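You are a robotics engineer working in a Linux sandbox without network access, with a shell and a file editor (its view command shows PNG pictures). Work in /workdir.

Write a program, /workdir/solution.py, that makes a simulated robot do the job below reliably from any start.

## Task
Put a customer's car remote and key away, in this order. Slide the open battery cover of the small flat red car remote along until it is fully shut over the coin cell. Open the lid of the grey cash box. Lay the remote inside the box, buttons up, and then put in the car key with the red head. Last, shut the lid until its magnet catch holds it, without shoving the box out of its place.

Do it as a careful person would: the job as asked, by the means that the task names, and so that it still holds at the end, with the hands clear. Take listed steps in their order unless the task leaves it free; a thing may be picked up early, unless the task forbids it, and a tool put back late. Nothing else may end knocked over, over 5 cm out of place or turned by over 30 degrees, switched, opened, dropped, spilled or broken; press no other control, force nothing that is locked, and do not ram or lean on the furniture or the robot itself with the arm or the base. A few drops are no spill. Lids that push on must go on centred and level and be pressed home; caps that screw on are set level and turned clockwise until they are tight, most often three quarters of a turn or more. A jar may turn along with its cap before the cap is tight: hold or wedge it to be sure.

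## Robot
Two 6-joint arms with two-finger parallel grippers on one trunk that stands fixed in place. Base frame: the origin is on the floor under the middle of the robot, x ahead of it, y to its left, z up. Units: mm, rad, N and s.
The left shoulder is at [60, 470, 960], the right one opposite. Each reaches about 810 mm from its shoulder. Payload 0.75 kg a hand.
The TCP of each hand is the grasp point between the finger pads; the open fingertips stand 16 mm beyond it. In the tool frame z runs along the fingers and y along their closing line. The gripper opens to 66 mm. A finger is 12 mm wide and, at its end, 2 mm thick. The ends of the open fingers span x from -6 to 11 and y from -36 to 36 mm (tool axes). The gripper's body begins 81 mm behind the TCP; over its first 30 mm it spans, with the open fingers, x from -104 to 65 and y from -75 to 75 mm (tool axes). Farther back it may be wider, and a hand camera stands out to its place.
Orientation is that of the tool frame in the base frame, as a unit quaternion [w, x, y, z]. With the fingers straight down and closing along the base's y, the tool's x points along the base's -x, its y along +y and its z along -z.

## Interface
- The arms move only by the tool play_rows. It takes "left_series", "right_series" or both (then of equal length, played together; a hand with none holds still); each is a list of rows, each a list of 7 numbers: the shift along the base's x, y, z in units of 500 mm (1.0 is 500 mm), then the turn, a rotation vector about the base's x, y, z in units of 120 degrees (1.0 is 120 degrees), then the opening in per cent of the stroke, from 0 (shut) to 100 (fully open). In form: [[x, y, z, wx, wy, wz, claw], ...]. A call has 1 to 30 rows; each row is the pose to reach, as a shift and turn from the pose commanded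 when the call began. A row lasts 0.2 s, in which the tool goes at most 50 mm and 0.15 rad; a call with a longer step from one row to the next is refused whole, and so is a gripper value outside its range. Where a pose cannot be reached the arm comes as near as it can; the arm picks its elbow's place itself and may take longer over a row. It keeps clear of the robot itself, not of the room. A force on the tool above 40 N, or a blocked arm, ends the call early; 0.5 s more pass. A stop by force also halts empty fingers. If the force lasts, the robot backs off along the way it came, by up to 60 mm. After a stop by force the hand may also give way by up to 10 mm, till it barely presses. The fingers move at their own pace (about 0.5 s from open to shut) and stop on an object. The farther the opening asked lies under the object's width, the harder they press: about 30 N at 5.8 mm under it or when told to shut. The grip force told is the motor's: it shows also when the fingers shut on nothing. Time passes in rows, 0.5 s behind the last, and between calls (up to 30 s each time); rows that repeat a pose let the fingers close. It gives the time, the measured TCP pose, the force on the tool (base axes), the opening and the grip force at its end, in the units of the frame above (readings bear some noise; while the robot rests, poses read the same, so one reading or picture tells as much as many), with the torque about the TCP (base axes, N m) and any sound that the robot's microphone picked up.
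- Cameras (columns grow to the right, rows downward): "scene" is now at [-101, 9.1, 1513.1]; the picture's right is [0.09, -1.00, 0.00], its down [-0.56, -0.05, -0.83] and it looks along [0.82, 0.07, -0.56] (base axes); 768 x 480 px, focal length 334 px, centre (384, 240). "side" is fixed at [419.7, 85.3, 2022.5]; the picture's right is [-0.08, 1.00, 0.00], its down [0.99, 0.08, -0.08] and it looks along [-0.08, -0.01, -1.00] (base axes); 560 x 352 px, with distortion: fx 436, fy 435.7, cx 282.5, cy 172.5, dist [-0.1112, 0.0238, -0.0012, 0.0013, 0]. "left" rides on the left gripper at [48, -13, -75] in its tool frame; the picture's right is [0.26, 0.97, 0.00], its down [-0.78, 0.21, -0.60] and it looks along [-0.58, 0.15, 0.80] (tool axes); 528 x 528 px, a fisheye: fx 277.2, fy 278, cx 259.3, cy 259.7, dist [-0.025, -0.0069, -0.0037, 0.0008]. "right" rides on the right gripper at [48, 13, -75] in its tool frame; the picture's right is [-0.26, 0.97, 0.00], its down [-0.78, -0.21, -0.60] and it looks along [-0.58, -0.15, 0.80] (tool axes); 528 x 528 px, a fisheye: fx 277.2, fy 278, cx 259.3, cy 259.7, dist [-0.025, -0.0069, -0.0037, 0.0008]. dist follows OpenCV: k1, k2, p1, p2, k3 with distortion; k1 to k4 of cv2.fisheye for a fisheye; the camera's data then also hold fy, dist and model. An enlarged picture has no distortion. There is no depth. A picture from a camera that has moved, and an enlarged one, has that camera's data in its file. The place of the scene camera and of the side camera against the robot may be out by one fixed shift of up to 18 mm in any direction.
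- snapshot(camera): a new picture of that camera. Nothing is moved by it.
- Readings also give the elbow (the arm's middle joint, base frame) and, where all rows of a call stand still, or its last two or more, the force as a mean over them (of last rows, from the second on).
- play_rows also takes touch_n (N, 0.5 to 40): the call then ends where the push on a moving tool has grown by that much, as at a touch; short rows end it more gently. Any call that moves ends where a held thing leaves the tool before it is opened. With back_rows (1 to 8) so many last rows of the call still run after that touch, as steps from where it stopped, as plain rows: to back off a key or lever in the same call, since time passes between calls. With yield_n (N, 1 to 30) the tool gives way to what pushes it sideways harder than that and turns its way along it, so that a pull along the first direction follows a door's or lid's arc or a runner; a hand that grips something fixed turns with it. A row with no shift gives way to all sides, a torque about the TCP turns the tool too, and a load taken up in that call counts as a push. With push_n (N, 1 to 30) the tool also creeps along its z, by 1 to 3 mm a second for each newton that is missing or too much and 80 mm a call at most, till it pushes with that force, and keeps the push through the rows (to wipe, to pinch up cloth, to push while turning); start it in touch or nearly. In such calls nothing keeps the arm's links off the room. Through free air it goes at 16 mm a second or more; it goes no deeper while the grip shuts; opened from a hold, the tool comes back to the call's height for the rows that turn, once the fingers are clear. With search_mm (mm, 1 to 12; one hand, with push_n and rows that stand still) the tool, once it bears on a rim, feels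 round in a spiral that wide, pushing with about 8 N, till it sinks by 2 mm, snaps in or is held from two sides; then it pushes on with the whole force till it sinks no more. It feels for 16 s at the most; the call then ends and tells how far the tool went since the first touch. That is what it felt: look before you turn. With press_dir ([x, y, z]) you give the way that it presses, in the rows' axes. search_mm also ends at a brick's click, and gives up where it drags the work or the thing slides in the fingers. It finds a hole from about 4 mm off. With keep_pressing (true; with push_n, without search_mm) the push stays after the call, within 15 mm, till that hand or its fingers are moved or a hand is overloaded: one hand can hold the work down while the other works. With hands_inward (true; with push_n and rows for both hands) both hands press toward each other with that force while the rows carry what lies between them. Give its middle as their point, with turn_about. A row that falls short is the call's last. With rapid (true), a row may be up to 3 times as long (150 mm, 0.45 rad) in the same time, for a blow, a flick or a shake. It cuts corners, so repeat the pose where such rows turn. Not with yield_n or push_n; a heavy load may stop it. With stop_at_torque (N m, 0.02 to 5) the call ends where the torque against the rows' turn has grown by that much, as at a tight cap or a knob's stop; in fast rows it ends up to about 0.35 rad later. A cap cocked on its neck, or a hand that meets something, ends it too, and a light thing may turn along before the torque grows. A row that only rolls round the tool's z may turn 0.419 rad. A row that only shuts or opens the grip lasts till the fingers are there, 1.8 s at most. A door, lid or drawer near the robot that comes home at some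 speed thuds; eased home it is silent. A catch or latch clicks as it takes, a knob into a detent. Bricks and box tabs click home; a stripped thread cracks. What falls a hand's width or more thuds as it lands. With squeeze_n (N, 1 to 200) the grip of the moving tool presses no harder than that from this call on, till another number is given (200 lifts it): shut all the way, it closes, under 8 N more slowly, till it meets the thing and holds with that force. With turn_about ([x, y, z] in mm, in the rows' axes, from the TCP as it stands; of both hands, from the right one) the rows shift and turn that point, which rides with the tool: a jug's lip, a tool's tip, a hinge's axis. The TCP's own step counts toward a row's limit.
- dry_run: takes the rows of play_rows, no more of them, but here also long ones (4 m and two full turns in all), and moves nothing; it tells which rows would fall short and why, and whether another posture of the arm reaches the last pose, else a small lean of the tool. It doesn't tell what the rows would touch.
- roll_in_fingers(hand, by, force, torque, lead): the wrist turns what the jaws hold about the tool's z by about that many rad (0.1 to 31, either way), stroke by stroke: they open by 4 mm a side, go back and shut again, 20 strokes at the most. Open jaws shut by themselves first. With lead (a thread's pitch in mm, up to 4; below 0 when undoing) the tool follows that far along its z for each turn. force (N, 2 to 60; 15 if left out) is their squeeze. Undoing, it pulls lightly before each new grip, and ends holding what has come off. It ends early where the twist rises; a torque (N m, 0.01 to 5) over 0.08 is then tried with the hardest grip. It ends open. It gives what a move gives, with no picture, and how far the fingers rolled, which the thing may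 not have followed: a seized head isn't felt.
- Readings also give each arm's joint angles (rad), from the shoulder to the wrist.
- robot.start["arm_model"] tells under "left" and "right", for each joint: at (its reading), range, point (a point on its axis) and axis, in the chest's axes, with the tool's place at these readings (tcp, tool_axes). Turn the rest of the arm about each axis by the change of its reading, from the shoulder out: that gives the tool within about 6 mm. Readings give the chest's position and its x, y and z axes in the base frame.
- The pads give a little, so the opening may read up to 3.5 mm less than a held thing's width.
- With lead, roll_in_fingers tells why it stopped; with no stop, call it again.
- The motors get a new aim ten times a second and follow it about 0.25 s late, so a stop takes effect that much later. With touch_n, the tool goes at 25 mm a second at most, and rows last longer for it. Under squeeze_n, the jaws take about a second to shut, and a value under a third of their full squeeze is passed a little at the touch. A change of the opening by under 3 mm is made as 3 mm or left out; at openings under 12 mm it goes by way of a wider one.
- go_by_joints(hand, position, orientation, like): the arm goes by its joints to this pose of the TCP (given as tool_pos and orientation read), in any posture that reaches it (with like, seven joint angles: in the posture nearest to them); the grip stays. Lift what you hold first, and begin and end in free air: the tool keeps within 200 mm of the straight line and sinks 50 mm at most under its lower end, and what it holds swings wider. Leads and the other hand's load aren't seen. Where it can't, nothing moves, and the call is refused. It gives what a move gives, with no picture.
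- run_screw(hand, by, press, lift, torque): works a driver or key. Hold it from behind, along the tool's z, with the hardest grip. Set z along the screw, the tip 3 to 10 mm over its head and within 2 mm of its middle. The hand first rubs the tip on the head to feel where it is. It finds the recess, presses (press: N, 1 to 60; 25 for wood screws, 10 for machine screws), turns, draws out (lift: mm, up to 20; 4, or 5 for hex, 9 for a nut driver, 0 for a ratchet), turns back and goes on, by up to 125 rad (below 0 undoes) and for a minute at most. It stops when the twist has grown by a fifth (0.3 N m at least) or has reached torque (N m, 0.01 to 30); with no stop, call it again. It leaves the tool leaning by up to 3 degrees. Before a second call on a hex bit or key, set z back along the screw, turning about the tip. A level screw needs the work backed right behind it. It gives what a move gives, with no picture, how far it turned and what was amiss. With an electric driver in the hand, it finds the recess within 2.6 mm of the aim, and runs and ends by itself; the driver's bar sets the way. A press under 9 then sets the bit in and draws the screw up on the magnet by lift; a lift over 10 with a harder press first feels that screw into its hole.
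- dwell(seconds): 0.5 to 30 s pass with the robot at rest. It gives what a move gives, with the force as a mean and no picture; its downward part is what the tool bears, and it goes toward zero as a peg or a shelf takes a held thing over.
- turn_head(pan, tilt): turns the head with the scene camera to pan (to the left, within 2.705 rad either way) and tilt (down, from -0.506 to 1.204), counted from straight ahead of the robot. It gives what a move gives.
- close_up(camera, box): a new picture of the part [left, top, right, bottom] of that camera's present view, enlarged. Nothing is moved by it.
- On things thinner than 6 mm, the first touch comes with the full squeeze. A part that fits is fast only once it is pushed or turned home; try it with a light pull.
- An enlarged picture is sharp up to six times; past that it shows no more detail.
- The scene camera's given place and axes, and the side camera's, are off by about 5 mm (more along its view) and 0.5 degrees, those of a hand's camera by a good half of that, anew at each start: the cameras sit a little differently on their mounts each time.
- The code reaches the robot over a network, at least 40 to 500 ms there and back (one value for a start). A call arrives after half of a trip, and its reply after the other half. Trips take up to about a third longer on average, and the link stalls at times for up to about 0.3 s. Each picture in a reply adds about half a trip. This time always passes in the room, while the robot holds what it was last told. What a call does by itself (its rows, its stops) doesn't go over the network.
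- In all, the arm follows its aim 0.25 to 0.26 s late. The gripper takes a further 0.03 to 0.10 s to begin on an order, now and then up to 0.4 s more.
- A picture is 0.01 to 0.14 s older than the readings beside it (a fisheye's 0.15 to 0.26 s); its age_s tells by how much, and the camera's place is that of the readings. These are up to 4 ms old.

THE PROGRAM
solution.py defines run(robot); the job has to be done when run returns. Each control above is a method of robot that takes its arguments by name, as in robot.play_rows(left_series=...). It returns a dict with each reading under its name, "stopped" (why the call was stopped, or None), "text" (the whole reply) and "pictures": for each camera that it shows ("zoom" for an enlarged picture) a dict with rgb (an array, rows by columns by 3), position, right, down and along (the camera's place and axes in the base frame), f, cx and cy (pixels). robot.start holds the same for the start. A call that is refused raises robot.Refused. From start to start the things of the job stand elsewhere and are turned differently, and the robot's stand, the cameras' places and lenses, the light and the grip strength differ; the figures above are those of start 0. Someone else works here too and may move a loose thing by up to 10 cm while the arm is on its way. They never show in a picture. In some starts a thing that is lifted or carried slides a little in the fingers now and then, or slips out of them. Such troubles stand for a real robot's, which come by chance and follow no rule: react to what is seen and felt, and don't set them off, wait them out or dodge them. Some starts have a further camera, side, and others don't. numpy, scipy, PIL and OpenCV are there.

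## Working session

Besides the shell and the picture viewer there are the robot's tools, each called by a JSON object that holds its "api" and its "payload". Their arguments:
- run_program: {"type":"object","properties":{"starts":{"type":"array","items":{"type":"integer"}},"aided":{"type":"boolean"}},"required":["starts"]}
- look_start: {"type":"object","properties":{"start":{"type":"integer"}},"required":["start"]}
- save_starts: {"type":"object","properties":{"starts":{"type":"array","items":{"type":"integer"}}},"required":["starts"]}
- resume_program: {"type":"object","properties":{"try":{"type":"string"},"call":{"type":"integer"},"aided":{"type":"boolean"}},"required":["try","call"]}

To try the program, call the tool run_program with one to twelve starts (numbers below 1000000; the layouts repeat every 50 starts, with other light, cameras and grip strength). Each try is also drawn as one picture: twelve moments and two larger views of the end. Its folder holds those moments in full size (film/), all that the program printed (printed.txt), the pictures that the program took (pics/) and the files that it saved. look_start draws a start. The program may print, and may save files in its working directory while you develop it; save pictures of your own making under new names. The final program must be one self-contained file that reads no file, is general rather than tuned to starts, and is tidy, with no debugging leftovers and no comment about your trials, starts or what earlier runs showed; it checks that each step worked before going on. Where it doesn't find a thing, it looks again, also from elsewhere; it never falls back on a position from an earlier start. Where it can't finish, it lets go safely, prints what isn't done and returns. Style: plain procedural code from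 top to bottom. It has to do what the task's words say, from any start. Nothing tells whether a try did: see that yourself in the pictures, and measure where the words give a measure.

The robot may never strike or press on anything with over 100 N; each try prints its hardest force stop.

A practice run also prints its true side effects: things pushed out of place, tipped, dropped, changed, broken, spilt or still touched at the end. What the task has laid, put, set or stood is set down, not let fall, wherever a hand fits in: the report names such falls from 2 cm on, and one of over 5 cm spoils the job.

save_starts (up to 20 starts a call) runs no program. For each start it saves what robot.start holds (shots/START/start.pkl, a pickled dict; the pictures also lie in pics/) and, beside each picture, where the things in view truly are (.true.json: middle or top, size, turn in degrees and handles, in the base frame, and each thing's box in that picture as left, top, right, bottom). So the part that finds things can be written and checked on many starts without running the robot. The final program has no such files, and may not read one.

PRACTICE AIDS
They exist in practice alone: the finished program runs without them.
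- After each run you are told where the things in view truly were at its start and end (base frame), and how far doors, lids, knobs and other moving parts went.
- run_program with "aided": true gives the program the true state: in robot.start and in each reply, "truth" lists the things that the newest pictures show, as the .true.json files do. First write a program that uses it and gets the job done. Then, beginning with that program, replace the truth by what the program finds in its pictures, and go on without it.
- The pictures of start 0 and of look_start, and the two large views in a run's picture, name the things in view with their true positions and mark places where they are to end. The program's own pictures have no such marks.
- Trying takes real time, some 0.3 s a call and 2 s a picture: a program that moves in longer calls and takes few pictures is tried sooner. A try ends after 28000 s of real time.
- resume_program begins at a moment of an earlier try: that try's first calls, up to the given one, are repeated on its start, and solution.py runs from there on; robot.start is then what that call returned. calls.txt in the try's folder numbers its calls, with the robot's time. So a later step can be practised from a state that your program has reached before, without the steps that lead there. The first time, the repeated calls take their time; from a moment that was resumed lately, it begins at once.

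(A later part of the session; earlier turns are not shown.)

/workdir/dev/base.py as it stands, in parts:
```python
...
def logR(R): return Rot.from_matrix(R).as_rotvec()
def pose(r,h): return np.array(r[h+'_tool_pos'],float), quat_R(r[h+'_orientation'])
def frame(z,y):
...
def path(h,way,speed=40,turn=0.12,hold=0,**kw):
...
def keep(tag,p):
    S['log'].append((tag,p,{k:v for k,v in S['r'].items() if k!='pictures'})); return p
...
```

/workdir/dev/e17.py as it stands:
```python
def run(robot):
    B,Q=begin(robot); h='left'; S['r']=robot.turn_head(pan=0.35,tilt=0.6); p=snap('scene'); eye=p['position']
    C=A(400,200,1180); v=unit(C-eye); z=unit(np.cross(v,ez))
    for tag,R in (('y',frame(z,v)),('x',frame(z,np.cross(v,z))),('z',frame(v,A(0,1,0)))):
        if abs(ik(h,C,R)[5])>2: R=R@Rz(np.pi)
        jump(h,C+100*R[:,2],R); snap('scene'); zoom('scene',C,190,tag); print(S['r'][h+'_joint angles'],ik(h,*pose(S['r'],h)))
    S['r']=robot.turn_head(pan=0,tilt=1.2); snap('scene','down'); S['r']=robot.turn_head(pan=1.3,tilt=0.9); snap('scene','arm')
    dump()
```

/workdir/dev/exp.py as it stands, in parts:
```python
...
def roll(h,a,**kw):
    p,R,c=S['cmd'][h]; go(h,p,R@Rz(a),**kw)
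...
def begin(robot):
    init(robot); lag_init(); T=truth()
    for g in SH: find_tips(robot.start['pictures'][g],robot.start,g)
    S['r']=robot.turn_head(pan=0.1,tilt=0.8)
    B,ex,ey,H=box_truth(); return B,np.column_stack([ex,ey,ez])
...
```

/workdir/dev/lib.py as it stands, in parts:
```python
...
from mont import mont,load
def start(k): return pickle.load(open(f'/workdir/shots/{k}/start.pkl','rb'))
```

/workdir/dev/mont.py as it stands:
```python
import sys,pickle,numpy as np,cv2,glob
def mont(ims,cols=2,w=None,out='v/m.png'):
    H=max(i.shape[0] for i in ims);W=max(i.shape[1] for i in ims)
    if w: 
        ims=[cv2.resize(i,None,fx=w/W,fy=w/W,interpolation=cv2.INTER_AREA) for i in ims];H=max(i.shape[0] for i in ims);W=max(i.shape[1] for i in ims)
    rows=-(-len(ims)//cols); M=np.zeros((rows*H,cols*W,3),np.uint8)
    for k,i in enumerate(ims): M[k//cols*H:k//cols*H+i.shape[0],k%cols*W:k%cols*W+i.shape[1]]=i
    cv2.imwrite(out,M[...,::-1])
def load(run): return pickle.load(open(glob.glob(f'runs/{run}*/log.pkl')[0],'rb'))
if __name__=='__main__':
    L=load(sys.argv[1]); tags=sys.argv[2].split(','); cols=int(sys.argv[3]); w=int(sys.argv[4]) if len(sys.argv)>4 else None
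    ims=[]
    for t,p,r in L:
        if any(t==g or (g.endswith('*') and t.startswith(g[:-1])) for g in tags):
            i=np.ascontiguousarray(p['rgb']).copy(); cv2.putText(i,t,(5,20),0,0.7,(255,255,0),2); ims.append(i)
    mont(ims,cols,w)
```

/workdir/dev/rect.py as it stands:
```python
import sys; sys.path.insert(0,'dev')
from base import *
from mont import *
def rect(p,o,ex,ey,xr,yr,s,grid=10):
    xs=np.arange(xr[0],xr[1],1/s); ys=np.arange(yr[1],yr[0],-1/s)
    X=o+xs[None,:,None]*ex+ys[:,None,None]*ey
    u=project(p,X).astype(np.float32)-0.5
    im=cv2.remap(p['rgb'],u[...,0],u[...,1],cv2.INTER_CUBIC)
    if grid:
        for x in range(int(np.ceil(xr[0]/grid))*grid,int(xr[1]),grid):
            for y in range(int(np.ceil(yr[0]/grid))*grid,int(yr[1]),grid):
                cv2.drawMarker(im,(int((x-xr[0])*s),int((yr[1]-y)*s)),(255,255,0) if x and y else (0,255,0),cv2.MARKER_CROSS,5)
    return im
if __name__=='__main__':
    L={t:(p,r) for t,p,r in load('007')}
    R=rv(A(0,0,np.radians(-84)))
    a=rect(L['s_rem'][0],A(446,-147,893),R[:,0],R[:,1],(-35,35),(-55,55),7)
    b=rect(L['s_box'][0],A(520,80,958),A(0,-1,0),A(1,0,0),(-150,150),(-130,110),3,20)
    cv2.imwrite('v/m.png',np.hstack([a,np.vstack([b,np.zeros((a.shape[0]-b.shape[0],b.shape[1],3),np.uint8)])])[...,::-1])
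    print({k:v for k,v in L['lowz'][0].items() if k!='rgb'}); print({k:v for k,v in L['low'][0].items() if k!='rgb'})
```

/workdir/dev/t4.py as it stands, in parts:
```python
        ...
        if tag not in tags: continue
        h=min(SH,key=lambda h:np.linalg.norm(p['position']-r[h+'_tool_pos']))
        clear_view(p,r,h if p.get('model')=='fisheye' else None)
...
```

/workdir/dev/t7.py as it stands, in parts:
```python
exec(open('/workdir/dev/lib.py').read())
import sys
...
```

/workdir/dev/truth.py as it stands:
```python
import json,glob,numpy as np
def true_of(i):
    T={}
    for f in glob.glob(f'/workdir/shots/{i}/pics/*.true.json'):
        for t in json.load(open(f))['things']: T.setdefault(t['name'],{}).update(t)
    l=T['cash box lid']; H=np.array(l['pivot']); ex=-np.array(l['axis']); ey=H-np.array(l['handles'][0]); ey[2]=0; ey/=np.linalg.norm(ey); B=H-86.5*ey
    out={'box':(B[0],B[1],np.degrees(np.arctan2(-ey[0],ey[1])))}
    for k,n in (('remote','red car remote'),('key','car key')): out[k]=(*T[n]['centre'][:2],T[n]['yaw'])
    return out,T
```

View /workdir/v/m.png

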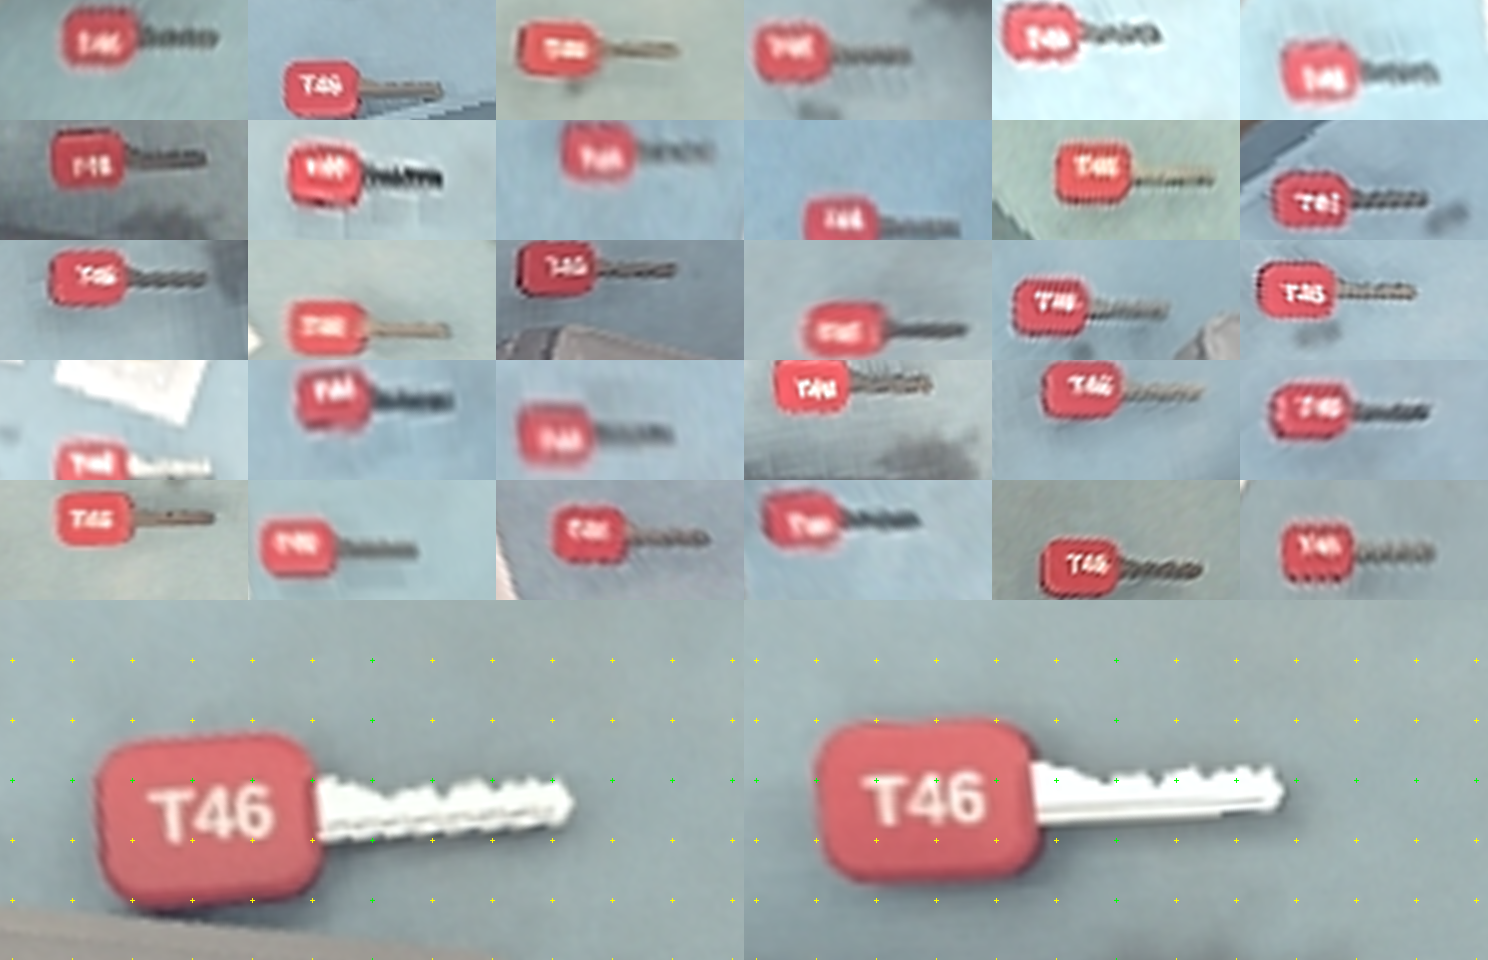

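```bash
mkdir -p /workdir/src && cd /workdir/src && cat > a_head.py <<'E'
"""Shut the remote's battery cover, lay remote and key in the cash box, shut the box.

Units are mm, rad and N. The pose of a hand is that of the point midway between its
fingertips. The pose of a thing is the middle of its underside and its axes.
"""
import itertools
from types import SimpleNamespace

import cv2
import numpy as np
from scipy.ndimage import gaussian_filter, gaussian_filter1d, map_coordinates
from scipy.optimize import least_squares
from scipy.spatial.transform import Rotation

EX, EY, UP = np.eye(3)
DEG = np.pi / 180
HANDS = ("left", "right")
OTHER = {"left": "right", "right": "left"}

# The arms. Joint angles are: swing, upper arm from upright, elbow, forearm roll, wrist, tool roll.
SHOULDER = {"left": np.array([60.0, 470, 960]), "right": np.array([60.0, -470, 960])}
UPPER_ARM, FOREARM, WRIST_TO_TCP = 305.9, 300.0, 200.0
JOINT_LOW = np.array([-2.9, -1.2, 0.3, -2.9, 0.25, -2.9])
JOINT_HIGH = np.array([2.9, 1.39, 2.75, 2.9, 2.12, 2.9])
STIFFNESS = np.array([150.0, 150, 270, 40, 40, 20]) * 1000
HOME = np.array([0.0, -0.14, 1.39, 0.0, 1.89, 0.0])
STROKE = 66.0

# A finger and the rest of the hand as balls (x, y, z, radius) in tool axes, from the fingertip.
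FINGER_BALLS = np.array([
    (3.5, 1, -1.5, 1.5), (-3.5, 1, -1.5, 1.5), (4, 4, -15, 4.5), (-6, 4, -15, 4.5), (4, 8, -30, 8), (-8, 8, -30, 8),
    (10, 11, -50, 11), (-11, 11, -50, 11), (16, 13, -70, 12), (-16, 13, -70, 12), (11, 13, -88, 12), (-11, 13, -88, 12)])
HAND_BALLS = np.array(
    [(x, y, -109, 14) for x in (-12, 10) for y in (-62, -37, -12, 12, 37, 62)]
    + [(x, y, z, r) for x, z, r in ((54, -100, 13), (33, -104, 7), (-82, -150, 15), (-103, -139, 15)) for y in (-12, 12)]
    + [(-52, 0, -148, 16), (-3, 0, -145, 32), (-3, 0, -185, 32), (0, 0, -216, 35)], float)
FOREARM_BALLS = np.array([(50, 40), (100, 40), (150, 28), (200, 28), (250, 30), (300, 40)], float)

# The bench and the things. The box's y points to its hinge, the remote's to its coin cell,
# the key's x along its blade from the middle of its head.
BENCH = 880.0
BOX_X, BOX_Y, RIM, LID_TOP, FLOOR = 125.0, 84.0, 53.5, 80.0, 4.0
HINGE = np.array([0.0, 86.5, 54.0])
LID_STOP = 105 * DEG
BOX_WEIGHT = 15.0
TAB_X, TAB_Z = 35.0, 56.0
HEIGHT = {"remote": 13.0, "key": 7.0}
WIDTH = {"remote": 40.0, "key": 26.0}
BLOCK = {"remote": ((0, -5, 9), (20, 45, 9)), "key": ((20, 0, 3.5), (39, 13, 3.5))}

S = SimpleNamespace()


class Stuck(Exception):
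    """A step that can't be finished."""


# ---------------------------------------------------------------- geometry

def vec(*values):
    return np.array(values, float)


def norm(v):
    return np.linalg.norm(v, axis=-1)


def unit(v):
    return v / (norm(v)[..., None] + 1e-12)


def turn(rotvec):
    return Rotation.from_rotvec(rotvec).as_matrix()


def rotvec_of(axes):
    return Rotation.from_matrix(axes).as_rotvec()


def about(axis, angle):
    """Rotation matrices about the x, y or z axis (0, 1 or 2), for any shape of angle."""
    i, j = (axis + 1) % 3, (axis + 2) % 3
    m = np.zeros(np.shape(angle) + (3, 3))
    m[..., axis, axis] = 1
    m[..., i, i] = m[..., j, j] = np.cos(angle)
    m[..., j, i] = np.sin(angle)
    m[..., i, j] = -np.sin(angle)
    return m


def apply(axes, v):
    return (axes @ np.asarray(v, float)[..., None])[..., 0]


def tool_axes(along, closing):
    """Tool axes with the fingers along one direction, closing as near as can be along another."""
    z = unit(along)
    y = unit(closing - z * np.sum(z * closing, -1, keepdims=True))
    return np.stack(np.broadcast_arrays(np.cross(y, z), y, z), -1)


def yaw_of(axes):
    return np.arctan2(axes[1, 0] - axes[0, 1], axes[0, 0] + axes[1, 1])


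def on_lid(points, angle):
    """Where points of the shut lid lie in the box's frame with the lid opened by angle."""
    return HINGE + apply(about(0, -np.asarray(angle)), np.asarray(points, float) - HINGE)


def combinations(*choices):
    """One array for each of the choices, which together run through all combinations."""
    return np.array(list(itertools.product(*choices)), float).T


E
cat > b_arm.py <<'E'
# ---------------------------------------------------------------- moving the arms

def joints_for(hand, tip, axes):
    """Joint angles for fingertip poses; where one is out of reach the elbow comes out straight."""
    wrist = tip - apply(axes, S.tip[hand] + WRIST_TO_TCP * UP) - SHOULDER[hand]
    swing = np.arctan2(wrist[..., 1], wrist[..., 0])
    lean = np.arctan2(norm(wrist[..., :2]), wrist[..., 2])
    d = np.clip(norm(wrist), 10, UPPER_ARM + FOREARM - 0.05)
    upper = lean - np.arccos((UPPER_ARM ** 2 + d * d - FOREARM ** 2) / (2 * UPPER_ARM * d))
    lower = lean + np.arccos((FOREARM ** 2 + d * d - UPPER_ARM ** 2) / (2 * FOREARM * d))
    m = about(1, -lower) @ about(2, -swing) @ axes
    return np.stack([swing, upper, lower - upper, np.arctan2(m[..., 1, 2], m[..., 0, 2]),
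                     np.arccos(np.clip(m[..., 2, 2], -1, 1)), np.arctan2(m[..., 2, 1], -m[..., 2, 0])], -1)


def links(hand, q):
    """Elbow, wrist and tool axes at these joint angles."""
    base = about(2, q[..., 0])
    lower = base @ about(1, q[..., 1] + q[..., 2])
    elbow = SHOULDER[hand] + UPPER_ARM * (base @ about(1, q[..., 1]))[..., 2]
    return elbow, elbow + FOREARM * lower[..., 2], lower @ about(2, q[..., 3]) @ about(1, q[..., 4]) @ about(2, q[..., 5])


def pose_at(hand, q):
    _, wrist, axes = links(hand, q)
    return wrist + apply(axes, S.tip[hand] + WRIST_TO_TCP * UP), axes


def read_pose(hand):
    w, x, y, z = S.reply[hand + "_orientation"]
    axes = Rotation.from_quat([x, y, z, w]).as_matrix()
    return vec(*S.reply[hand + "_tool_pos"]) + axes @ S.tip[hand], axes


def read_tip(hand):
    return read_pose(hand)[0]


def read_joints(hand):
    return joints_for(hand, *read_pose(hand))


def read_width(hand):
    return S.reply[hand + "_width"]


def between(start, goals, step, turn_step):
    """Poses (tip, axes, opening) through the goals, no farther apart than the steps."""
    poses = []
    for goal in goals:
        (p, axes, width), (p2, axes2, width2) = start, goal
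        w = rotvec_of(axes2 @ axes.T)
        n = int(max(norm(p2 - p) / step, norm(w) / turn_step)) + 1
        poses += [(p + (p2 - p) * k, turn(w * k) @ axes, width + (width2 - width) * k) for k in np.arange(1, n + 1) / n]
        start = goal
    return poses


def play(hand, joints, widths, hold):
    """Commands these joint angles and openings, one a row. False if the robot stopped early."""
    tips, axes = pose_at(hand, joints)
    poses = between(S.command[hand], zip(tips - axes @ S.tip[hand], axes, widths), 48, 0.145)
    poses += poses[-1:] * hold
    while poses:
        p0, axes0, _ = S.command[hand]
        count = 1
        while count < min(30, len(poses)) and norm(rotvec_of(poses[count][1] @ axes0.T)) < 2:
            count += 1
        part, poses = poses[:count], poses[count:]
        rows = [np.r_[(p - p0) / 500, rotvec_of(a @ axes0.T) / (120 * DEG), np.clip(100 * w / STROKE, 0, 100)].tolist()
                for p, a, w in part]
        S.reply = S.robot.play_rows(**{hand + "_series": rows})
        S.heard += " " + str(S.reply.get("heard"))
        S.command[hand] = part[-1]
        if S.reply["stopped"] and "commanded pose" in S.reply["stopped"]:
            tip, axes = read_pose(hand)
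            S.command[hand] = (tip - axes @ S.tip[hand], axes, part[-1][2])
            S.force[hand] = np.zeros(3)
            return False
    return True


def give(hand, q, force):
    """How far the soft joints must be commanded past q for the fingertips to push with force."""
    moved = pose_at(hand, q[..., None, :] + 1e-4 * np.eye(6))[0] - pose_at(hand, q)[0][..., None, :]
    return apply(moved / 1e-4, force) / STIFFNESS


def learn_lag(hand, before, command, direction, moving):
    """Updates each joint's sag and friction from where it came to rest (a Kalman step)."""
    lag, spread = S.lag[hand]
    now = read_joints(hand)
    travelled = np.abs(now - before)
    for j in range(6):
        spread[j] += np.diag([(0.01 * travelled[[1, 2, 4, j]].sum()) ** 2 + 1e-7, 1e-7])
        if moving[j] and direction[j] * (now[j] - before[j]) > 0.006:
            h = vec(1, -direction[j])
            gain = spread[j] @ h / (h @ spread[j] @ h + 2e-6)
            lag[j] += gain * np.clip(now[j] - command[j] - h @ lag[j], -0.015, 0.015)
            spread[j] -= np.outer(gain, h @ spread[j])


def follow(hand, joints, widths, force=None, hold=1):
    """Runs through joint angles, commanding past them for sag, friction and the force wanted.

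    Without a force the move is taken to be through free air, and the lag is learnt from it.
    """
    lag = S.lag[hand][0]
    before = read_joints(hand)
    change = joints - np.vstack([before, before, before, joints])[:len(joints)]
    direction = np.sign(change) * (np.abs(change) > 0.001)
    wanted = np.zeros(3) if force is None else force
    share = np.minimum(np.arange(1, len(joints) + 1) / min(len(joints), 4), 1)[:, None]
    forces = S.force[hand] + (wanted - S.force[hand]) * share
    command = joints - lag[:, 0] + direction * lag[:, 1] + give(hand, joints, forces)
    command[:, 2] = np.maximum(command[:, 2], 0.12)
    S.force[hand] = wanted
    done = play(hand, command, widths, hold)
    if done and force is None:
        learn_lag(hand, before, command[-1], direction[-1], np.abs(change[-1]) > 0.006)
    return done


def move(hand, goals, step, force=None, hold=1):
    """Moves the fingertips in straight lines through goals (tip, axes, opening), step mm a row."""
    start = (*read_pose(hand), S.command[hand][2])
    goals = [(tip, S.tilt[hand] @ axes, width) for tip, axes, width in goals]
    tips, axes, widths = map(np.array, zip(*between(start, goals, step, 0.09)))
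    return follow(hand, joints_for(hand, tips, axes), widths, force, hold)


def stay(hand, width, rows, force=None):
    """Keeps the fingertips where they are, with the joints relaxed, while opening and force change."""
    widths = np.linspace(S.command[hand][2], width, rows + 1)[1:]
    return follow(hand, np.tile(read_joints(hand), (rows, 1)), widths, np.zeros(3) if force is None else force, 2)


def shift(hand, by, step, width=None):
    """Moves the fingertips by a vector from where they are, out of whatever they touch."""
    tip, axes = read_pose(hand)
    width = S.command[hand][2] if width is None else width
    return move(hand, [(tip + by, S.tilt[hand].T @ axes, width)], step, np.zeros(3))


# ---------------------------------------------------------------- keeping clear

def arm_balls(hand, q, width):
    """Middles and radii of the balls that make up an arm, and how far each lies behind the fingertips."""
    elbow, wrist, axes = links(hand, q)
    balls = np.vstack([FINGER_BALLS, FINGER_BALLS * [1, -1, 1, 1], HAND_BALLS])
    side = np.r_[np.repeat([0.5, -0.5], len(FINGER_BALLS)), np.zeros(len(HAND_BALLS))]
    local = balls[:, :3] + np.asarray(width)[..., None, None] * side[:, None] * EY + S.tip[hand] + WRIST_TO_TCP * UP
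    middles = wrist[..., None, :] + local @ np.swapaxes(axes, -1, -2)
    forearm = wrist[..., None, :] + FOREARM_BALLS[:, :1] * unit(elbow - wrist)[..., None, :]
    return (np.concatenate([middles, forearm], -2), np.r_[balls[:, 3], FOREARM_BALLS[:, 1]],
            np.r_[-balls[:, 2], np.full(len(FOREARM_BALLS), 216.0)])


def blocks(lid=None, without=()):
    """What stands on the bench as blocks (middle, axes, half size), with the lid at this angle."""
    lid = S.lid if lid is None else lid
    found = [(vec(1000, 0, BENCH), np.eye(3), vec(290, 2000, 110))]
    for name, (place, axes) in S.things.items():
        if name in without:
            continue
        if name != "box":
            found.append((place + axes @ BLOCK[name][0], axes, vec(*BLOCK[name][1])))
            continue
        for side in (1, -1):
            found.append((place + axes @ vec(side * (BOX_X - 4), 0, RIM / 2), axes, vec(4, BOX_Y, RIM / 2)))
            found.append((place + axes @ vec(0, side * (BOX_Y - 4), RIM / 2), axes, vec(BOX_X, 4, RIM / 2)))
        for middle, half in (((0, 0, 67), (BOX_X, BOX_Y, 13)), ((0, 0, 85), (54, 4, 5)), ((0, -87, 60), (TAB_X, 4, 4))):
            found.append((place + axes @ on_lid(middle, lid), axes @ about(0, -lid), vec(*half)))
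    return found


def gap_to(points, obstacles):
    gap = np.full(points.shape[:-1], np.inf)
    for middle, axes, half in obstacles:
        beyond = np.abs((points - middle) @ axes) - half
        gap = np.minimum(gap, norm(np.maximum(beyond, 0)) + np.minimum(beyond.max(-1), 0))
    return gap


def clearance(hand, q, width, obstacles, other=None, touching=0.0):
    """The least gap round the arm, as a share of the gap that each of its parts should keep.

    The last touching mm of the fingers are left out; other is the other arm's joint angles.
    """
    middles, radii, behind = arm_balls(hand, q, width)
    gap = gap_to(middles, obstacles) - radii
    if other is not None:
        theirs, their_radii, _ = arm_balls(OTHER[hand], other, STROKE / 2)
        apart = np.sum(middles ** 2, -1)[..., None] - 2 * middles @ theirs.T + np.sum(theirs ** 2, -1)
        gap = np.minimum(gap, (np.sqrt(np.maximum(apart, 0)) - their_radii).min(-1) - radii - 12)
    above = middles[..., 2] - radii - BENCH - np.where(behind > 80, 6, -3)
    return (np.minimum(gap, above) / (3 + 0.09 * behind))[..., behind > touching].min(-1)


def strain(q):
    """A cost for joint angles near their limits and for a stretched arm, very high past the limits."""
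    inside = np.minimum(q - JOINT_LOW, JOINT_HIGH - q)
    cost = np.sum(np.maximum(0.3 - inside, 0) ** 2, -1) * 12 + np.maximum(1.1 - q[..., 2], 0) ** 2 * 8
    return cost + 100 * np.sum((inside < 0) * (1 - inside), -1)


def crowding(clear):
    """A cost for a small clearance, very high where the arm may well touch."""
    return np.maximum(1.6 - clear, 0) ** 2 * 2 + 100 * (clear < 0.3)


def path_cost(hand, tips, axes, width, obstacles, other=None, touching=0.0):
    """Cost of runs of poses; the last but one axis of tips runs along each."""
    q = joints_for(hand, tips, axes)
    jump = np.abs(np.diff(q, axis=-2)).max((-1, -2))
    return strain(q).max(-1) + crowding(clearance(hand, q, width, obstacles, other, touching).min(-1)) + 100 * (jump > 1.2)


def joint_line(points):
    """Joint angles along straight lines through the points, fine enough for one a row."""
    parts = [np.linspace(a, b, int(np.max(np.abs(b - a) / vec(0.07, 0.07, 0.09, 0.13, 0.13, 0.14))) + 2)[1:]
             for a, b in zip(points, points[1:])]
    return np.vstack(parts)


def travel(hand, goal, width):
    """Takes an empty hand through free air to these joint angles, by a way that keeps clear."""
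    start = read_joints(hand)
    obstacles, other = blocks(), read_joints(OTHER[hand])

    def raised(q, by):
        return q + by * vec(0, -0.35, 0, 0, 0, 0)

    def drawn_in(q):
        return np.r_[0.5 * q[0], HOME[1:3], q[3:]]

    ways = [[], [raised((start + goal) / 2, 1)], [raised(start, 1), raised(goal, 1)], [raised(start, 2), raised(goal, 2)],
            [raised(start, 1), drawn_in(start), drawn_in(goal), raised(goal, 1)]]
    ends = clearance(hand, np.array([start, goal]), STROKE, obstacles, other).min()
    best, best_clear = None, -np.inf
    for way in ways:
        line = joint_line([start, *way, goal])
        clear = clearance(hand, line, STROKE, obstacles, other).min()
        if clear > best_clear + 0.1:
            best, best_clear = line, clear
        if best_clear > min(2.5, ends - 0.1):
            break
    S.tilt[hand] = np.eye(3)
    return follow(hand, best, np.linspace(S.command[hand][2], width, len(best)), hold=2)


def go_home(hand):
    if np.abs(read_joints(hand) - HOME).max() > 0.1:
        travel(hand, HOME, STROKE)


E
```

```text
(no output)
```

```bash
cd /workdir/src && cat > c_see.py <<'E'
# ---------------------------------------------------------------- pictures

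def project(picture, points):
    d = np.asarray(points, float) - picture["position"]
    x, y, z = d @ picture["right"], d @ picture["down"], d @ picture["along"]
    if picture.get("model") == "fisheye":
        r = np.hypot(x, y) + 1e-9
        angle = np.minimum(np.arctan2(r, z), 1.4)
        scale = angle * np.polyval([*picture["dist"][::-1], 1], angle ** 2) / r
    else:
        scale = 1 / np.maximum(z, 1)
    return np.stack([picture["cx"] + picture["f"] * x * scale,
                     picture["cy"] + picture.get("fy", picture["f"]) * y * scale], -1)


def sample(picture, image, points, outside=0.0):
    """Values of an image, which is laid out like the picture, where these points show."""
    u = project(picture, points) - 0.5
    return map_coordinates(image, [u[..., 1], u[..., 0]], order=1, cval=outside)


def blot(picture, corners):
    """Marks the part of a picture that a convex body hides."""
    points = (corners[:, None] + np.linspace(0, 1, 4)[:, None, None, None] * (corners - corners[:, None])).reshape(-1, 3)
    points = points[(points - picture["position"]) @ picture["along"] > 5]
    if len(points):
        cv2.fillConvexPoly(picture["clear"], cv2.convexHull(project(picture, points).astype(np.int32)), 0)


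def prepared(picture, camera):
    """Adds to a picture the colour measures that the searches use, and where the arms leave it clear."""
    picture = dict(picture)
    r, g, b = gaussian_filter(picture["rgb"].astype(np.float32), (0.8, 0.8, 0)).transpose(2, 0, 1) + 8
    picture["red"] = r - (g + b) / 2
    picture["is_red"] = np.clip(((r - g - np.abs(g - b)) / r - 0.1) / 0.2, 0, 1)
    picture["light"] = np.log((r + g + b) / 3)
    picture["warm"] = gaussian_filter(np.log(r / (0.7 * g + 0.3 * b)), 0.6)
    picture["clear"] = np.ones(r.shape, np.float32)
    if picture.get("model") == "fisheye":
        rows, columns = np.indices(r.shape)
        picture["clear"][(np.hypot(columns - picture["cx"], rows - picture["cy"]) > 280) | (rows > 460)] = 0
    for hand in HANDS:
        tip, axes = read_pose(hand)
        if hand == camera:
            for side, (x0, x1, y1, z1, x2, x3, y2, z2) in itertools.product((1, -1), (
                    (-6, 6, 3, 1, -18, 13, 19, -32), (-18, 13, 19, -32, -31, 31, 30, -70))):
                corners = vec(*itertools.product((x0, x1), (-1, y1), (z1,)), *itertools.product((x2, x3), (-1, y2), (z2,)))
                blot(picture, tip + ((corners + EY * read_width(hand) / 2) * [1, side, 1]) @ axes.T)
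            continue
        middles, radii, _ = arm_balls(hand, read_joints(hand), read_width(hand))
        for middle, radius in zip(middles, radii + 16):
            if (middle - picture["position"]) @ picture["along"] > radius:
                size = 1.15 * radius * picture["f"] / norm(middle - picture["position"])
                cv2.circle(picture["clear"], tuple(int(v) for v in project(picture, middle)), int(size), 0, -1)
    return picture


def snapshot(camera):
    return prepared(S.robot.snapshot(camera=camera)["pictures"][camera], camera)


def enlarged(picture, camera, place, size):
    """A close-up of what lies within size mm of a place in the camera's present picture."""
    middle = project(picture, place)
    half = max(20, size * picture["f"] / norm(place - picture["position"]))
    limit = np.array(picture["rgb"].shape[1::-1])
    low = np.clip(middle - half, 0, limit - 40)
    box = [int(v) for v in (*low, *np.clip(middle + half, low + 40, limit))]
    return prepared(S.robot.close_up(camera=camera, box=box)["pictures"]["zoom"], camera)


def find_fingertips(hand):
    """Where the fingertips lie in tool axes, as the hand's own camera shows them."""
    picture = S.robot.start["pictures"][hand]
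    tcp, axes = read_pose(hand)
    image = gaussian_filter(picture["rgb"].astype(np.float32).mean(2), 0.7)
    corners = vec((-13.76, 2.38, -25), (-5, 0, 0), (5, 0, 0), (5, 1.66, 0), (7.64, 9.37, -15)) + EY * read_width(hand) / 2
    points, tangents = np.concatenate([line(a, b, 1.2) for a, b in zip(corners, corners[1:])], 1)
    side = np.repeat([1, -1], len(points))[:, None]
    points, tangents = np.vstack([points, points * [1, -1, 1]]), np.vstack([tangents, tangents * [1, -1, 1]])

    def shown(offset):
        return project(picture, tcp + (points + offset) @ axes.T)

    offset = vec(3, 0, 17.5)
    for reach in (30, 30, 20, 12, 6, 4, 3):
        u = shown(offset)
        normals = unit((shown(offset + 0.1 * tangents) - u)[:, ::-1] * [1, -1]) * side
        steps = np.arange(-reach, reach + 1.0)
        at = u[:, None] + steps[:, None] * normals[:, None] - 0.5
        slope = np.gradient(map_coordinates(image, [at[..., 1], at[..., 0]], order=1), axis=1)
        index, strength = peaks(slope, 1.0)
        edges = u + (index - reach)[:, None] * normals
        offset = least_squares(lambda d: np.sum((shown(d) - edges) * normals, 1) * (strength > 6), offset,
                               loss="cauchy", f_scale=reach / 5).x
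    return offset if norm(offset - vec(0, 0, 16)) < 12 else vec(0, 0, 16)


# ---------------------------------------------------------------- the shapes of the things

def ring(half_x, half_y, radius, z, x=0.0, y=0.0, n=5):
    """Points round a level rectangle with rounded corners."""
    a = np.linspace(0, np.pi / 2, n)
    quarter = np.column_stack([half_x - radius + radius * np.cos(a), half_y - radius + radius * np.sin(a), np.zeros(n)])
    return np.vstack([quarter * [i, j, 1] for i in (1, -1) for j in (1, -1)]) + [x, y, z]


def line(a, b, step):
    n = max(2, int(norm(b - a) / step))
    return a + (b - a) * (np.arange(n)[:, None] + 0.5) / n, np.tile(unit(b - a), (n, 1))


def bodies(name, lid):
    """A thing as convex bodies, each with 1 if it has the thing's colour and -1 if it stands out from it."""
    if name == "key":
        return [(np.vstack([ring(18.5 - inset, 13 - inset, 7 - inset, z) for inset, z in ((2, 0), (0, 2), (0, 5), (2, 7))]), 1)]
    if name == "remote":
        case = np.vstack([ring(20, 40, 2, 1.6, n=2), ring(20, 40, 2, 11.4, n=2), ring(18, 38, 0, 0, n=2), ring(18, 38, 0, 13, n=2)])
        return [(case, 1)] + [(np.vstack([ring(r, r, r, z, x, -24, 9) for r, z in ((7.5, 13), (7.5, 17.2), (6.7, 18))]), -1)
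                              for x in (9.5, -9.5)]
    tub, top = (np.vstack([ring(BOX_X - inset, BOX_Y - inset, 10, z) for inset, z in levels])
                for levels in (((7.5, 0), (0, 53)), ((0, 54), (2, 75), (8, 78.5), (20, LID_TOP))))
    return [(tub, 1), (on_lid(top, lid), 1)] if lid else [(np.vstack([tub, top]), 1)]


def flattened(eye, body, points):
    """Points on a picture plane that faces the body."""
    w = unit(body.mean(0) - eye)
    u = unit(np.cross(w, vec(0.3, 0.9, 0.1)))
    d = points - eye
    return (1000 * np.column_stack([d @ u, d @ np.cross(w, u)]) / np.maximum(d @ w, 1)[:, None]).astype(np.float32)


def outline(eye, body, step):
    """Points on the outline of a convex body as seen from eye, with tangents and outward normals."""
    a = body[cv2.convexHull(flattened(eye, body, body), returnPoints=False)[:, 0]]
    sides = np.roll(a, -1, 0) - a
    lengths = norm(np.cross(sides, unit(body.mean(0) - eye))) + 1e-9
    ends = np.r_[0, np.cumsum(lengths)]
    along = np.arange(step / 2, ends[-1], step)
    k = np.searchsorted(ends, along) - 1
    points, tangents = a[k] + sides[k] * ((along - ends[k]) / lengths[k])[:, None], unit(sides[k])
    normals = unit(np.cross(tangents, points - eye))
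    return points, tangents, normals * np.sign(np.sum(normals * (points - body.mean(0)), 1))[:, None]


def beside(eye, body, points, margin):
    """Which of the points show outside a convex body's outline."""
    hull = cv2.convexHull(flattened(eye, body, body))
    limit = -1000 * margin / norm(body.mean(0) - eye)
    return np.array([cv2.pointPolygonTest(hull, (float(x), float(y)), True) < limit for x, y in flattened(eye, body, points)])


def edges_of(name, eye, lid):
    """Edges to be seen from eye: points, tangents, normals, the measure that shows them and how.

    With 1 the measure falls along the normal, with -1 it rises, and 0 is a dark line.
    """
    parts = bodies(name, lid)
    if name != "box":
        return [(*outline(eye, body, 1.5), "red", sign) for body, sign in parts]
    found = []
    for body, _ in parts:
        edge = np.array(outline(eye, body, 4))
        for other, _ in parts:
            if other is not body:
                edge = edge[:, beside(eye, other, edge[0], 3)]
        found.append((*edge, "warm", 1))
    if lid:
        return found
    for out, along, depth, half in ((EX, EY, BOX_X, 72), (-EX, EY, BOX_X, 72), (EY, EX, BOX_Y, 112), (-EY, EX, BOX_Y, 112)):
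        for inset, z, kind in ((0.3, RIM, 0), (2, 75, -1)):
            middle = out * (depth - inset) + z * UP
            points, tangents = line(middle - half * along, middle + half * along, 3)
            view = unit(eye - points)
            seen = (view @ out > 0.3) & ((view[:, 2] > 0.15) if kind else (np.abs(points[:, 0]) > 40))
            found.append((points[seen], tangents[seen], unit(np.cross(view, np.cross(UP, view)))[seen], "light", kind))
    return found


# ---------------------------------------------------------------- finding the things

def peaks(profiles, weight):
    """Place and height of the highest peak in each row."""
    j = np.argmax((profiles * weight)[:, 1:-1], 1) + 1
    a, b, c = (profiles[np.arange(len(j)), j + k] for k in (-1, 0, 1))
    return j + np.clip(0.5 * (a - c) / np.minimum(a - 2 * b + c, -1e-9), -1, 1), b


def match_edge(picture, place, axes, edge, reach):
    """Looks for an edge within reach mm of where it should show. Gives the points that were found,
    their pixels, their normals scaled to mm, and how many points were in view."""
    points, tangents, normals, measure, kind = edge
    world = points @ axes.T + place
    u = project(picture, world)
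    across = unit((project(picture, world + 0.1 * tangents @ axes.T) - u)[:, ::-1] * [1, -1])
    scale = 10 * np.sum(across * (project(picture, world + 0.1 * normals @ axes.T) - u), 1)
    across, scale = across * np.sign(scale)[:, None], np.abs(scale) + 1e-6
    span = (np.clip(reach * scale, 1, 60) + 2)[:, None]
    steps = np.arange(-int(span.max()), int(span.max()) + 1.0)
    at = (u[:, None] + steps[:, None] * across[:, None] - 0.5).transpose(2, 0, 1)[::-1]
    values = map_coordinates(picture[measure], at, order=1, mode="nearest")
    clear = map_coordinates(picture["clear"], at, order=0) > 0
    response = -kind * np.gradient(values, axis=1) if kind else gaussian_filter1d(values, 1.2, 1, order=2, mode="nearest")
    index, strength = peaks(response * clear, np.exp(-0.5 * (steps / span) ** 2) * (np.abs(steps) < span))
    seen = clear[:, len(steps) // 2]
    good = seen & (strength > 0.3 * np.percentile(strength[seen], 80) + 1e-6) if seen.any() else seen
    pixels = u + (index + steps[0])[:, None] * across
    return points[good], pixels[good], (across / np.minimum(scale, 3)[:, None])[good], seen.sum()


def fit(picture, name, place, axes, reaches, spread, pivot, lid=0.0):
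    """Fits a thing's edges to a picture. Spread tells how far it may shift and turn about the pivot.

    Gives its pose and the share of its edges in view that were found in place.
    """
    def posed(change):
        rotation = turn(change[3:])
        return pivot + rotation @ (place - pivot) + change[:3], rotation @ axes

    def misses(change):
        p, a = posed(change)
        return np.sum((project(picture, points @ a.T + p) - pixels) * normals, 1)

    change = np.zeros(6)
    for reach in reaches:
        p, a = posed(change)
        found = [match_edge(picture, p, a, edge, reach)
                 for edge in edges_of(name, (picture["position"] - p) @ a, lid) if len(edge[0])]
        points, pixels, normals = (np.vstack([part[i] for part in found]) for i in range(3))
        for _ in range(4):
            miss = misses(change)
            slope = np.column_stack([(misses(change + 1e-4 * d) - miss) / 1e-4 for d in np.eye(6)])
            weight = 1 / (reach ** 2 / 4 + 4 * miss ** 2)
            change -= np.linalg.solve(slope.T @ (slope * weight[:, None]) + np.diag(spread ** -2),
                                      slope.T @ (weight * miss) + change / spread ** 2)
    return (*posed(change), np.sum(np.abs(misses(change)) < 0.7 * reaches[-1]) / max(40, sum(part[3] for part in found)))


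def search(picture, name, middle, half, lid=0.0, yaws=np.arange(0, 360, 10) * DEG):
    """The upright pose within half (x, y) of middle in which a thing's colour best fills its outline, and a score."""
    cell, level, border, size = (4.0, 45.0, 4, 65) if name == "box" else (1.5, HEIGHT[name], 4, 42)
    counts = (np.asarray(half) / cell).astype(int) + size
    grid = np.stack(np.meshgrid(np.arange(-counts[0], counts[0] + 1), np.arange(-counts[1], counts[1] + 1), [0]), -1)
    points = middle + cell * grid[:, :, 0] + level * UP
    clear = sample(picture, picture["clear"], points)
    if name == "box":
        warm = sample(picture, picture["warm"], points)
        warm -= np.percentile(warm[clear > 0.5], 25) if np.any(clear > 0.5) else 0
        colour = np.clip(np.minimum(warm - 0.06, 0.55 - warm) / 0.1, 0, 1)
    else:
        colour = sample(picture, picture["is_red"], points)
        if name == "key" and "remote" in S.things:
            place, axes = S.things["remote"]
            colour[np.all(np.abs((points - place) @ axes)[..., :2] < (24, 44), -1)] = 0

    def share(mask):
        filled, seen = (cv2.matchTemplate(image.astype(np.float32), mask, cv2.TM_CCORR) for image in (colour * clear, clear))
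        return (filled + 0.04 * mask.sum()) / (seen + 0.1 * mask.sum() + 1e-6)

    eye, best = picture["position"] - middle, (-np.inf, None, None)
    for yaw in yaws:
        masks = {sign: np.zeros((2 * size + 1, 2 * size + 1), np.float32) for sign in (1, -1)}
        for body, sign in bodies(name, lid):
            rays = body @ about(2, yaw).T - eye
            flat = eye[:2] + rays[:, :2] * (level - eye[2]) / np.minimum(rays[:, 2:], -20)
            cv2.fillConvexPoly(masks[sign], cv2.convexHull(np.round(flat / cell + size).astype(np.int32)), 1)
        around = cv2.dilate(masks[1], np.ones((3, 3)), iterations=border) - masks[1]
        score = share(masks[1] * (1 - masks[-1])) - share(around)
        if masks[-1].any():
            score = score * (1 - 0.5 * share(masks[-1]))
        row, column = np.unravel_index(np.argmax(score), score.shape)
        if score[row, column] > best[0]:
            best = (score[row, column], points[row + size, column + size] - level * UP, about(2, yaw))
    return best[1], best[2], best[0]


E
cat > /workdir/dev/off.py <<'E'
import sys,glob,pickle,time; sys.path.insert(0,'/workdir/dev')
import numpy as np
for f in sorted(glob.glob('/workdir/src/[a-e]_*.py')): exec(compile(open(f).read(),f,'exec'))
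from mont import mont,load
from truth import true_of
np.set_printoptions(suppress=True,precision=1,linewidth=200)
def start(k): return pickle.load(open(f'/workdir/shots/{k}/start.pkl','rb'))
def fake(s):
    S.robot=SimpleNamespace(start=s); S.reply=s; S.tip={h:np.zeros(3) for h in HANDS}; S.things={}; S.lid=0.; S.tilt={h:np.eye(3) for h in HANDS}
def wrap(a,m=360): return (a+m/2)%m-m/2
def show(pic,name,place,axes,lid=0,sc=1):
    im=cv2.resize(pic['rgb'],None,fx=sc,fy=sc,interpolation=cv2.INTER_CUBIC); m=cv2.resize(pic['clear'],None,fx=sc,fy=sc)<.5; im[m]=im[m]//2+np.uint8([0,0,60])
    for e in edges_of(name,(pic['position']-place)@axes,lid):
        for a in project(pic,e[0]@axes.T+place): cv2.circle(im,tuple(int(v) for v in np.clip(a*sc,-9,9999)),1,(0,255,0),-1)
    return im
E
cd /workdir; cat > dev/t8.py <<'E'
exec(open('/workdir/dev/off.py').read())
t0=time.time(); tips=[]
for i in range(50):
    s=start(i); fake(s); t,T=true_of(i); S.tip={h:find_fingertips(h) for h in HANDS}; tips+=list(S.tip.values())
    p=prepared(s['pictures']['scene'],'scene'); o=[i]; bad=False
    for n in ('box','remote','key'):
        pl,ax,sc=search(p,n,vec(500,100,BENCH),(230,480)); pl,ax,sc=search(p,n,pl,(30,30))
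        pl,ax,q=fit(p,n,pl,ax,(10,6,4,3) if n=='box' else (4,3,3),vec(20,20,8,.01,.01,.2),pl); S.things[n]=(pl,ax)
        c=vec(*t[n][:2],BENCH); c-=(n=='key')*20.5*about(2,t[n][2]*DEG)[:,0]
        dy=wrap(yaw_of(ax)/DEG-t[n][2],360 if n=='remote' else 180); o+=[n,np.round(pl-c).astype(int),int(dy),round(float(sc),2),round(q,2)]
        bad|=norm(pl-c)>32 or abs(dy)>10 or sc<.45 or q<.7
    if bad or i<3: print(*o)
print(time.time()-t0,np.mean(tips,0),np.std(tips,0))
E
python3 dev/t8.py
```

```text
0 box [-7 -1 -4] 0 0.76 0.69 remote [  0  -2 -14] 0 0.6 0.83 key [-6 -1 -4] 0 0.73 1.0
1 box [-12   8   5] 0 0.81 0.73 remote [-4  4 -6] 0 0.64 0.88 key [-8 11 -4] 0 0.75 1.0
2 box [-4  2 -6] 0 0.71 0.75 remote [  1  -3 -19] 0 0.61 0.86 key [-10   2   1] -1 0.72 1.0
8 box [-5  9 -5] 0 0.73 0.61 remote [ -1   5 -13] 1 0.57 0.74 key [-9  8 -4] -2 0.65 1.0
11 box [18 -5 -6] 0 0.75 0.67 remote [22 -8 -7] 0 0.61 0.72 key [ 9 -9 -4] 0 0.71 1.0
12 box [10 13 -4] 0 0.72 0.68 remote [ 23  11 -18] 0 0.6 0.82 key [ 8 13 -4] 0 0.74 1.0
20 box [ 20 -10  -8] 0 0.72 0.7 remote [ 15 -10  -6] 0 0.62 0.81 key [14 -9 -2] -3 0.63 1.0
25 box [ 5 18 -2] 0 0.8 0.83 remote [ 25  14 -22] 0 0.6 0.89 key [ 5 22 -6] -1 0.74 1.0
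27 box [  3  -1 -11] 0 0.72 0.65 remote [  6  -4 -15] 0 0.58 0.78 key [-8 -4 -3] -5 0.67 1.0
32 box [ 21   7 -13] 0 0.72 0.69 remote [ 30   3 -26] 0 0.55 0.96 key [ 9  5 -5] 2 0.74 1.0
45 box [14  1 -6] 0 0.73 0.68 remote [ 24  -2 -17] 0 0.57 0.81 key [12  1 -4] -1 0.74 1.0
47 box [ 8 -7 -4] 0 0.76 0.89 remote [ 41 -10  -5] 179 0.55 0.4 key [ 6 -7 -2] -1 0.73 1.0
65.9173972606659 [ 3.2 -0.3 17.5] [2.6 1.8 3. ]
```

```bash
cd /workdir; cat > dev/t9.py <<'E'
exec(open('/workdir/dev/off.py').read())
from rect import rect
ims=[]
for i in (47,10,18,19,23,27,6,9,0,8,15,5):
    s=start(i); fake(s); t,T=true_of(i); S.tip={h:vec(3,0,17) for h in HANDS}
    p=prepared(s['pictures']['scene'],'scene')
    if i==47:
        pl,ax,sc=search(p,'remote',vec(500,100,BENCH),(230,480)); im=show(p,'remote',pl,ax,0,4); u=(project(p,pl)*4).astype(int); ims.append(im[u[1]-150:u[1]+150,u[0]-240:u[0]+240]); continue
    pl,ax,q=fit(p,'box',vec(*t['box'][:2],BENCH),about(2,t['box'][2]*DEG),(25,15,10,6,4,3),vec(20,20,8,.01,.01,.2),vec(*t['box'][:2],BENCH))
    if i in(10,18,19,23,27,6,9):
        sd=1 if i>9 else -1
        ims.append(rect(p,pl+ax@vec(0,sd*84,0),-sd*ax[:,0],UP,(-140,140),(-10,165),1.7,20))
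    else: ims.append(rect(p,pl+58*UP,ax[:,0],ax[:,1],(-170,170),(-110,110),1.4,0))
mont(ims,4)
E
python3 dev/t9.py
```

```text
(no output)
```

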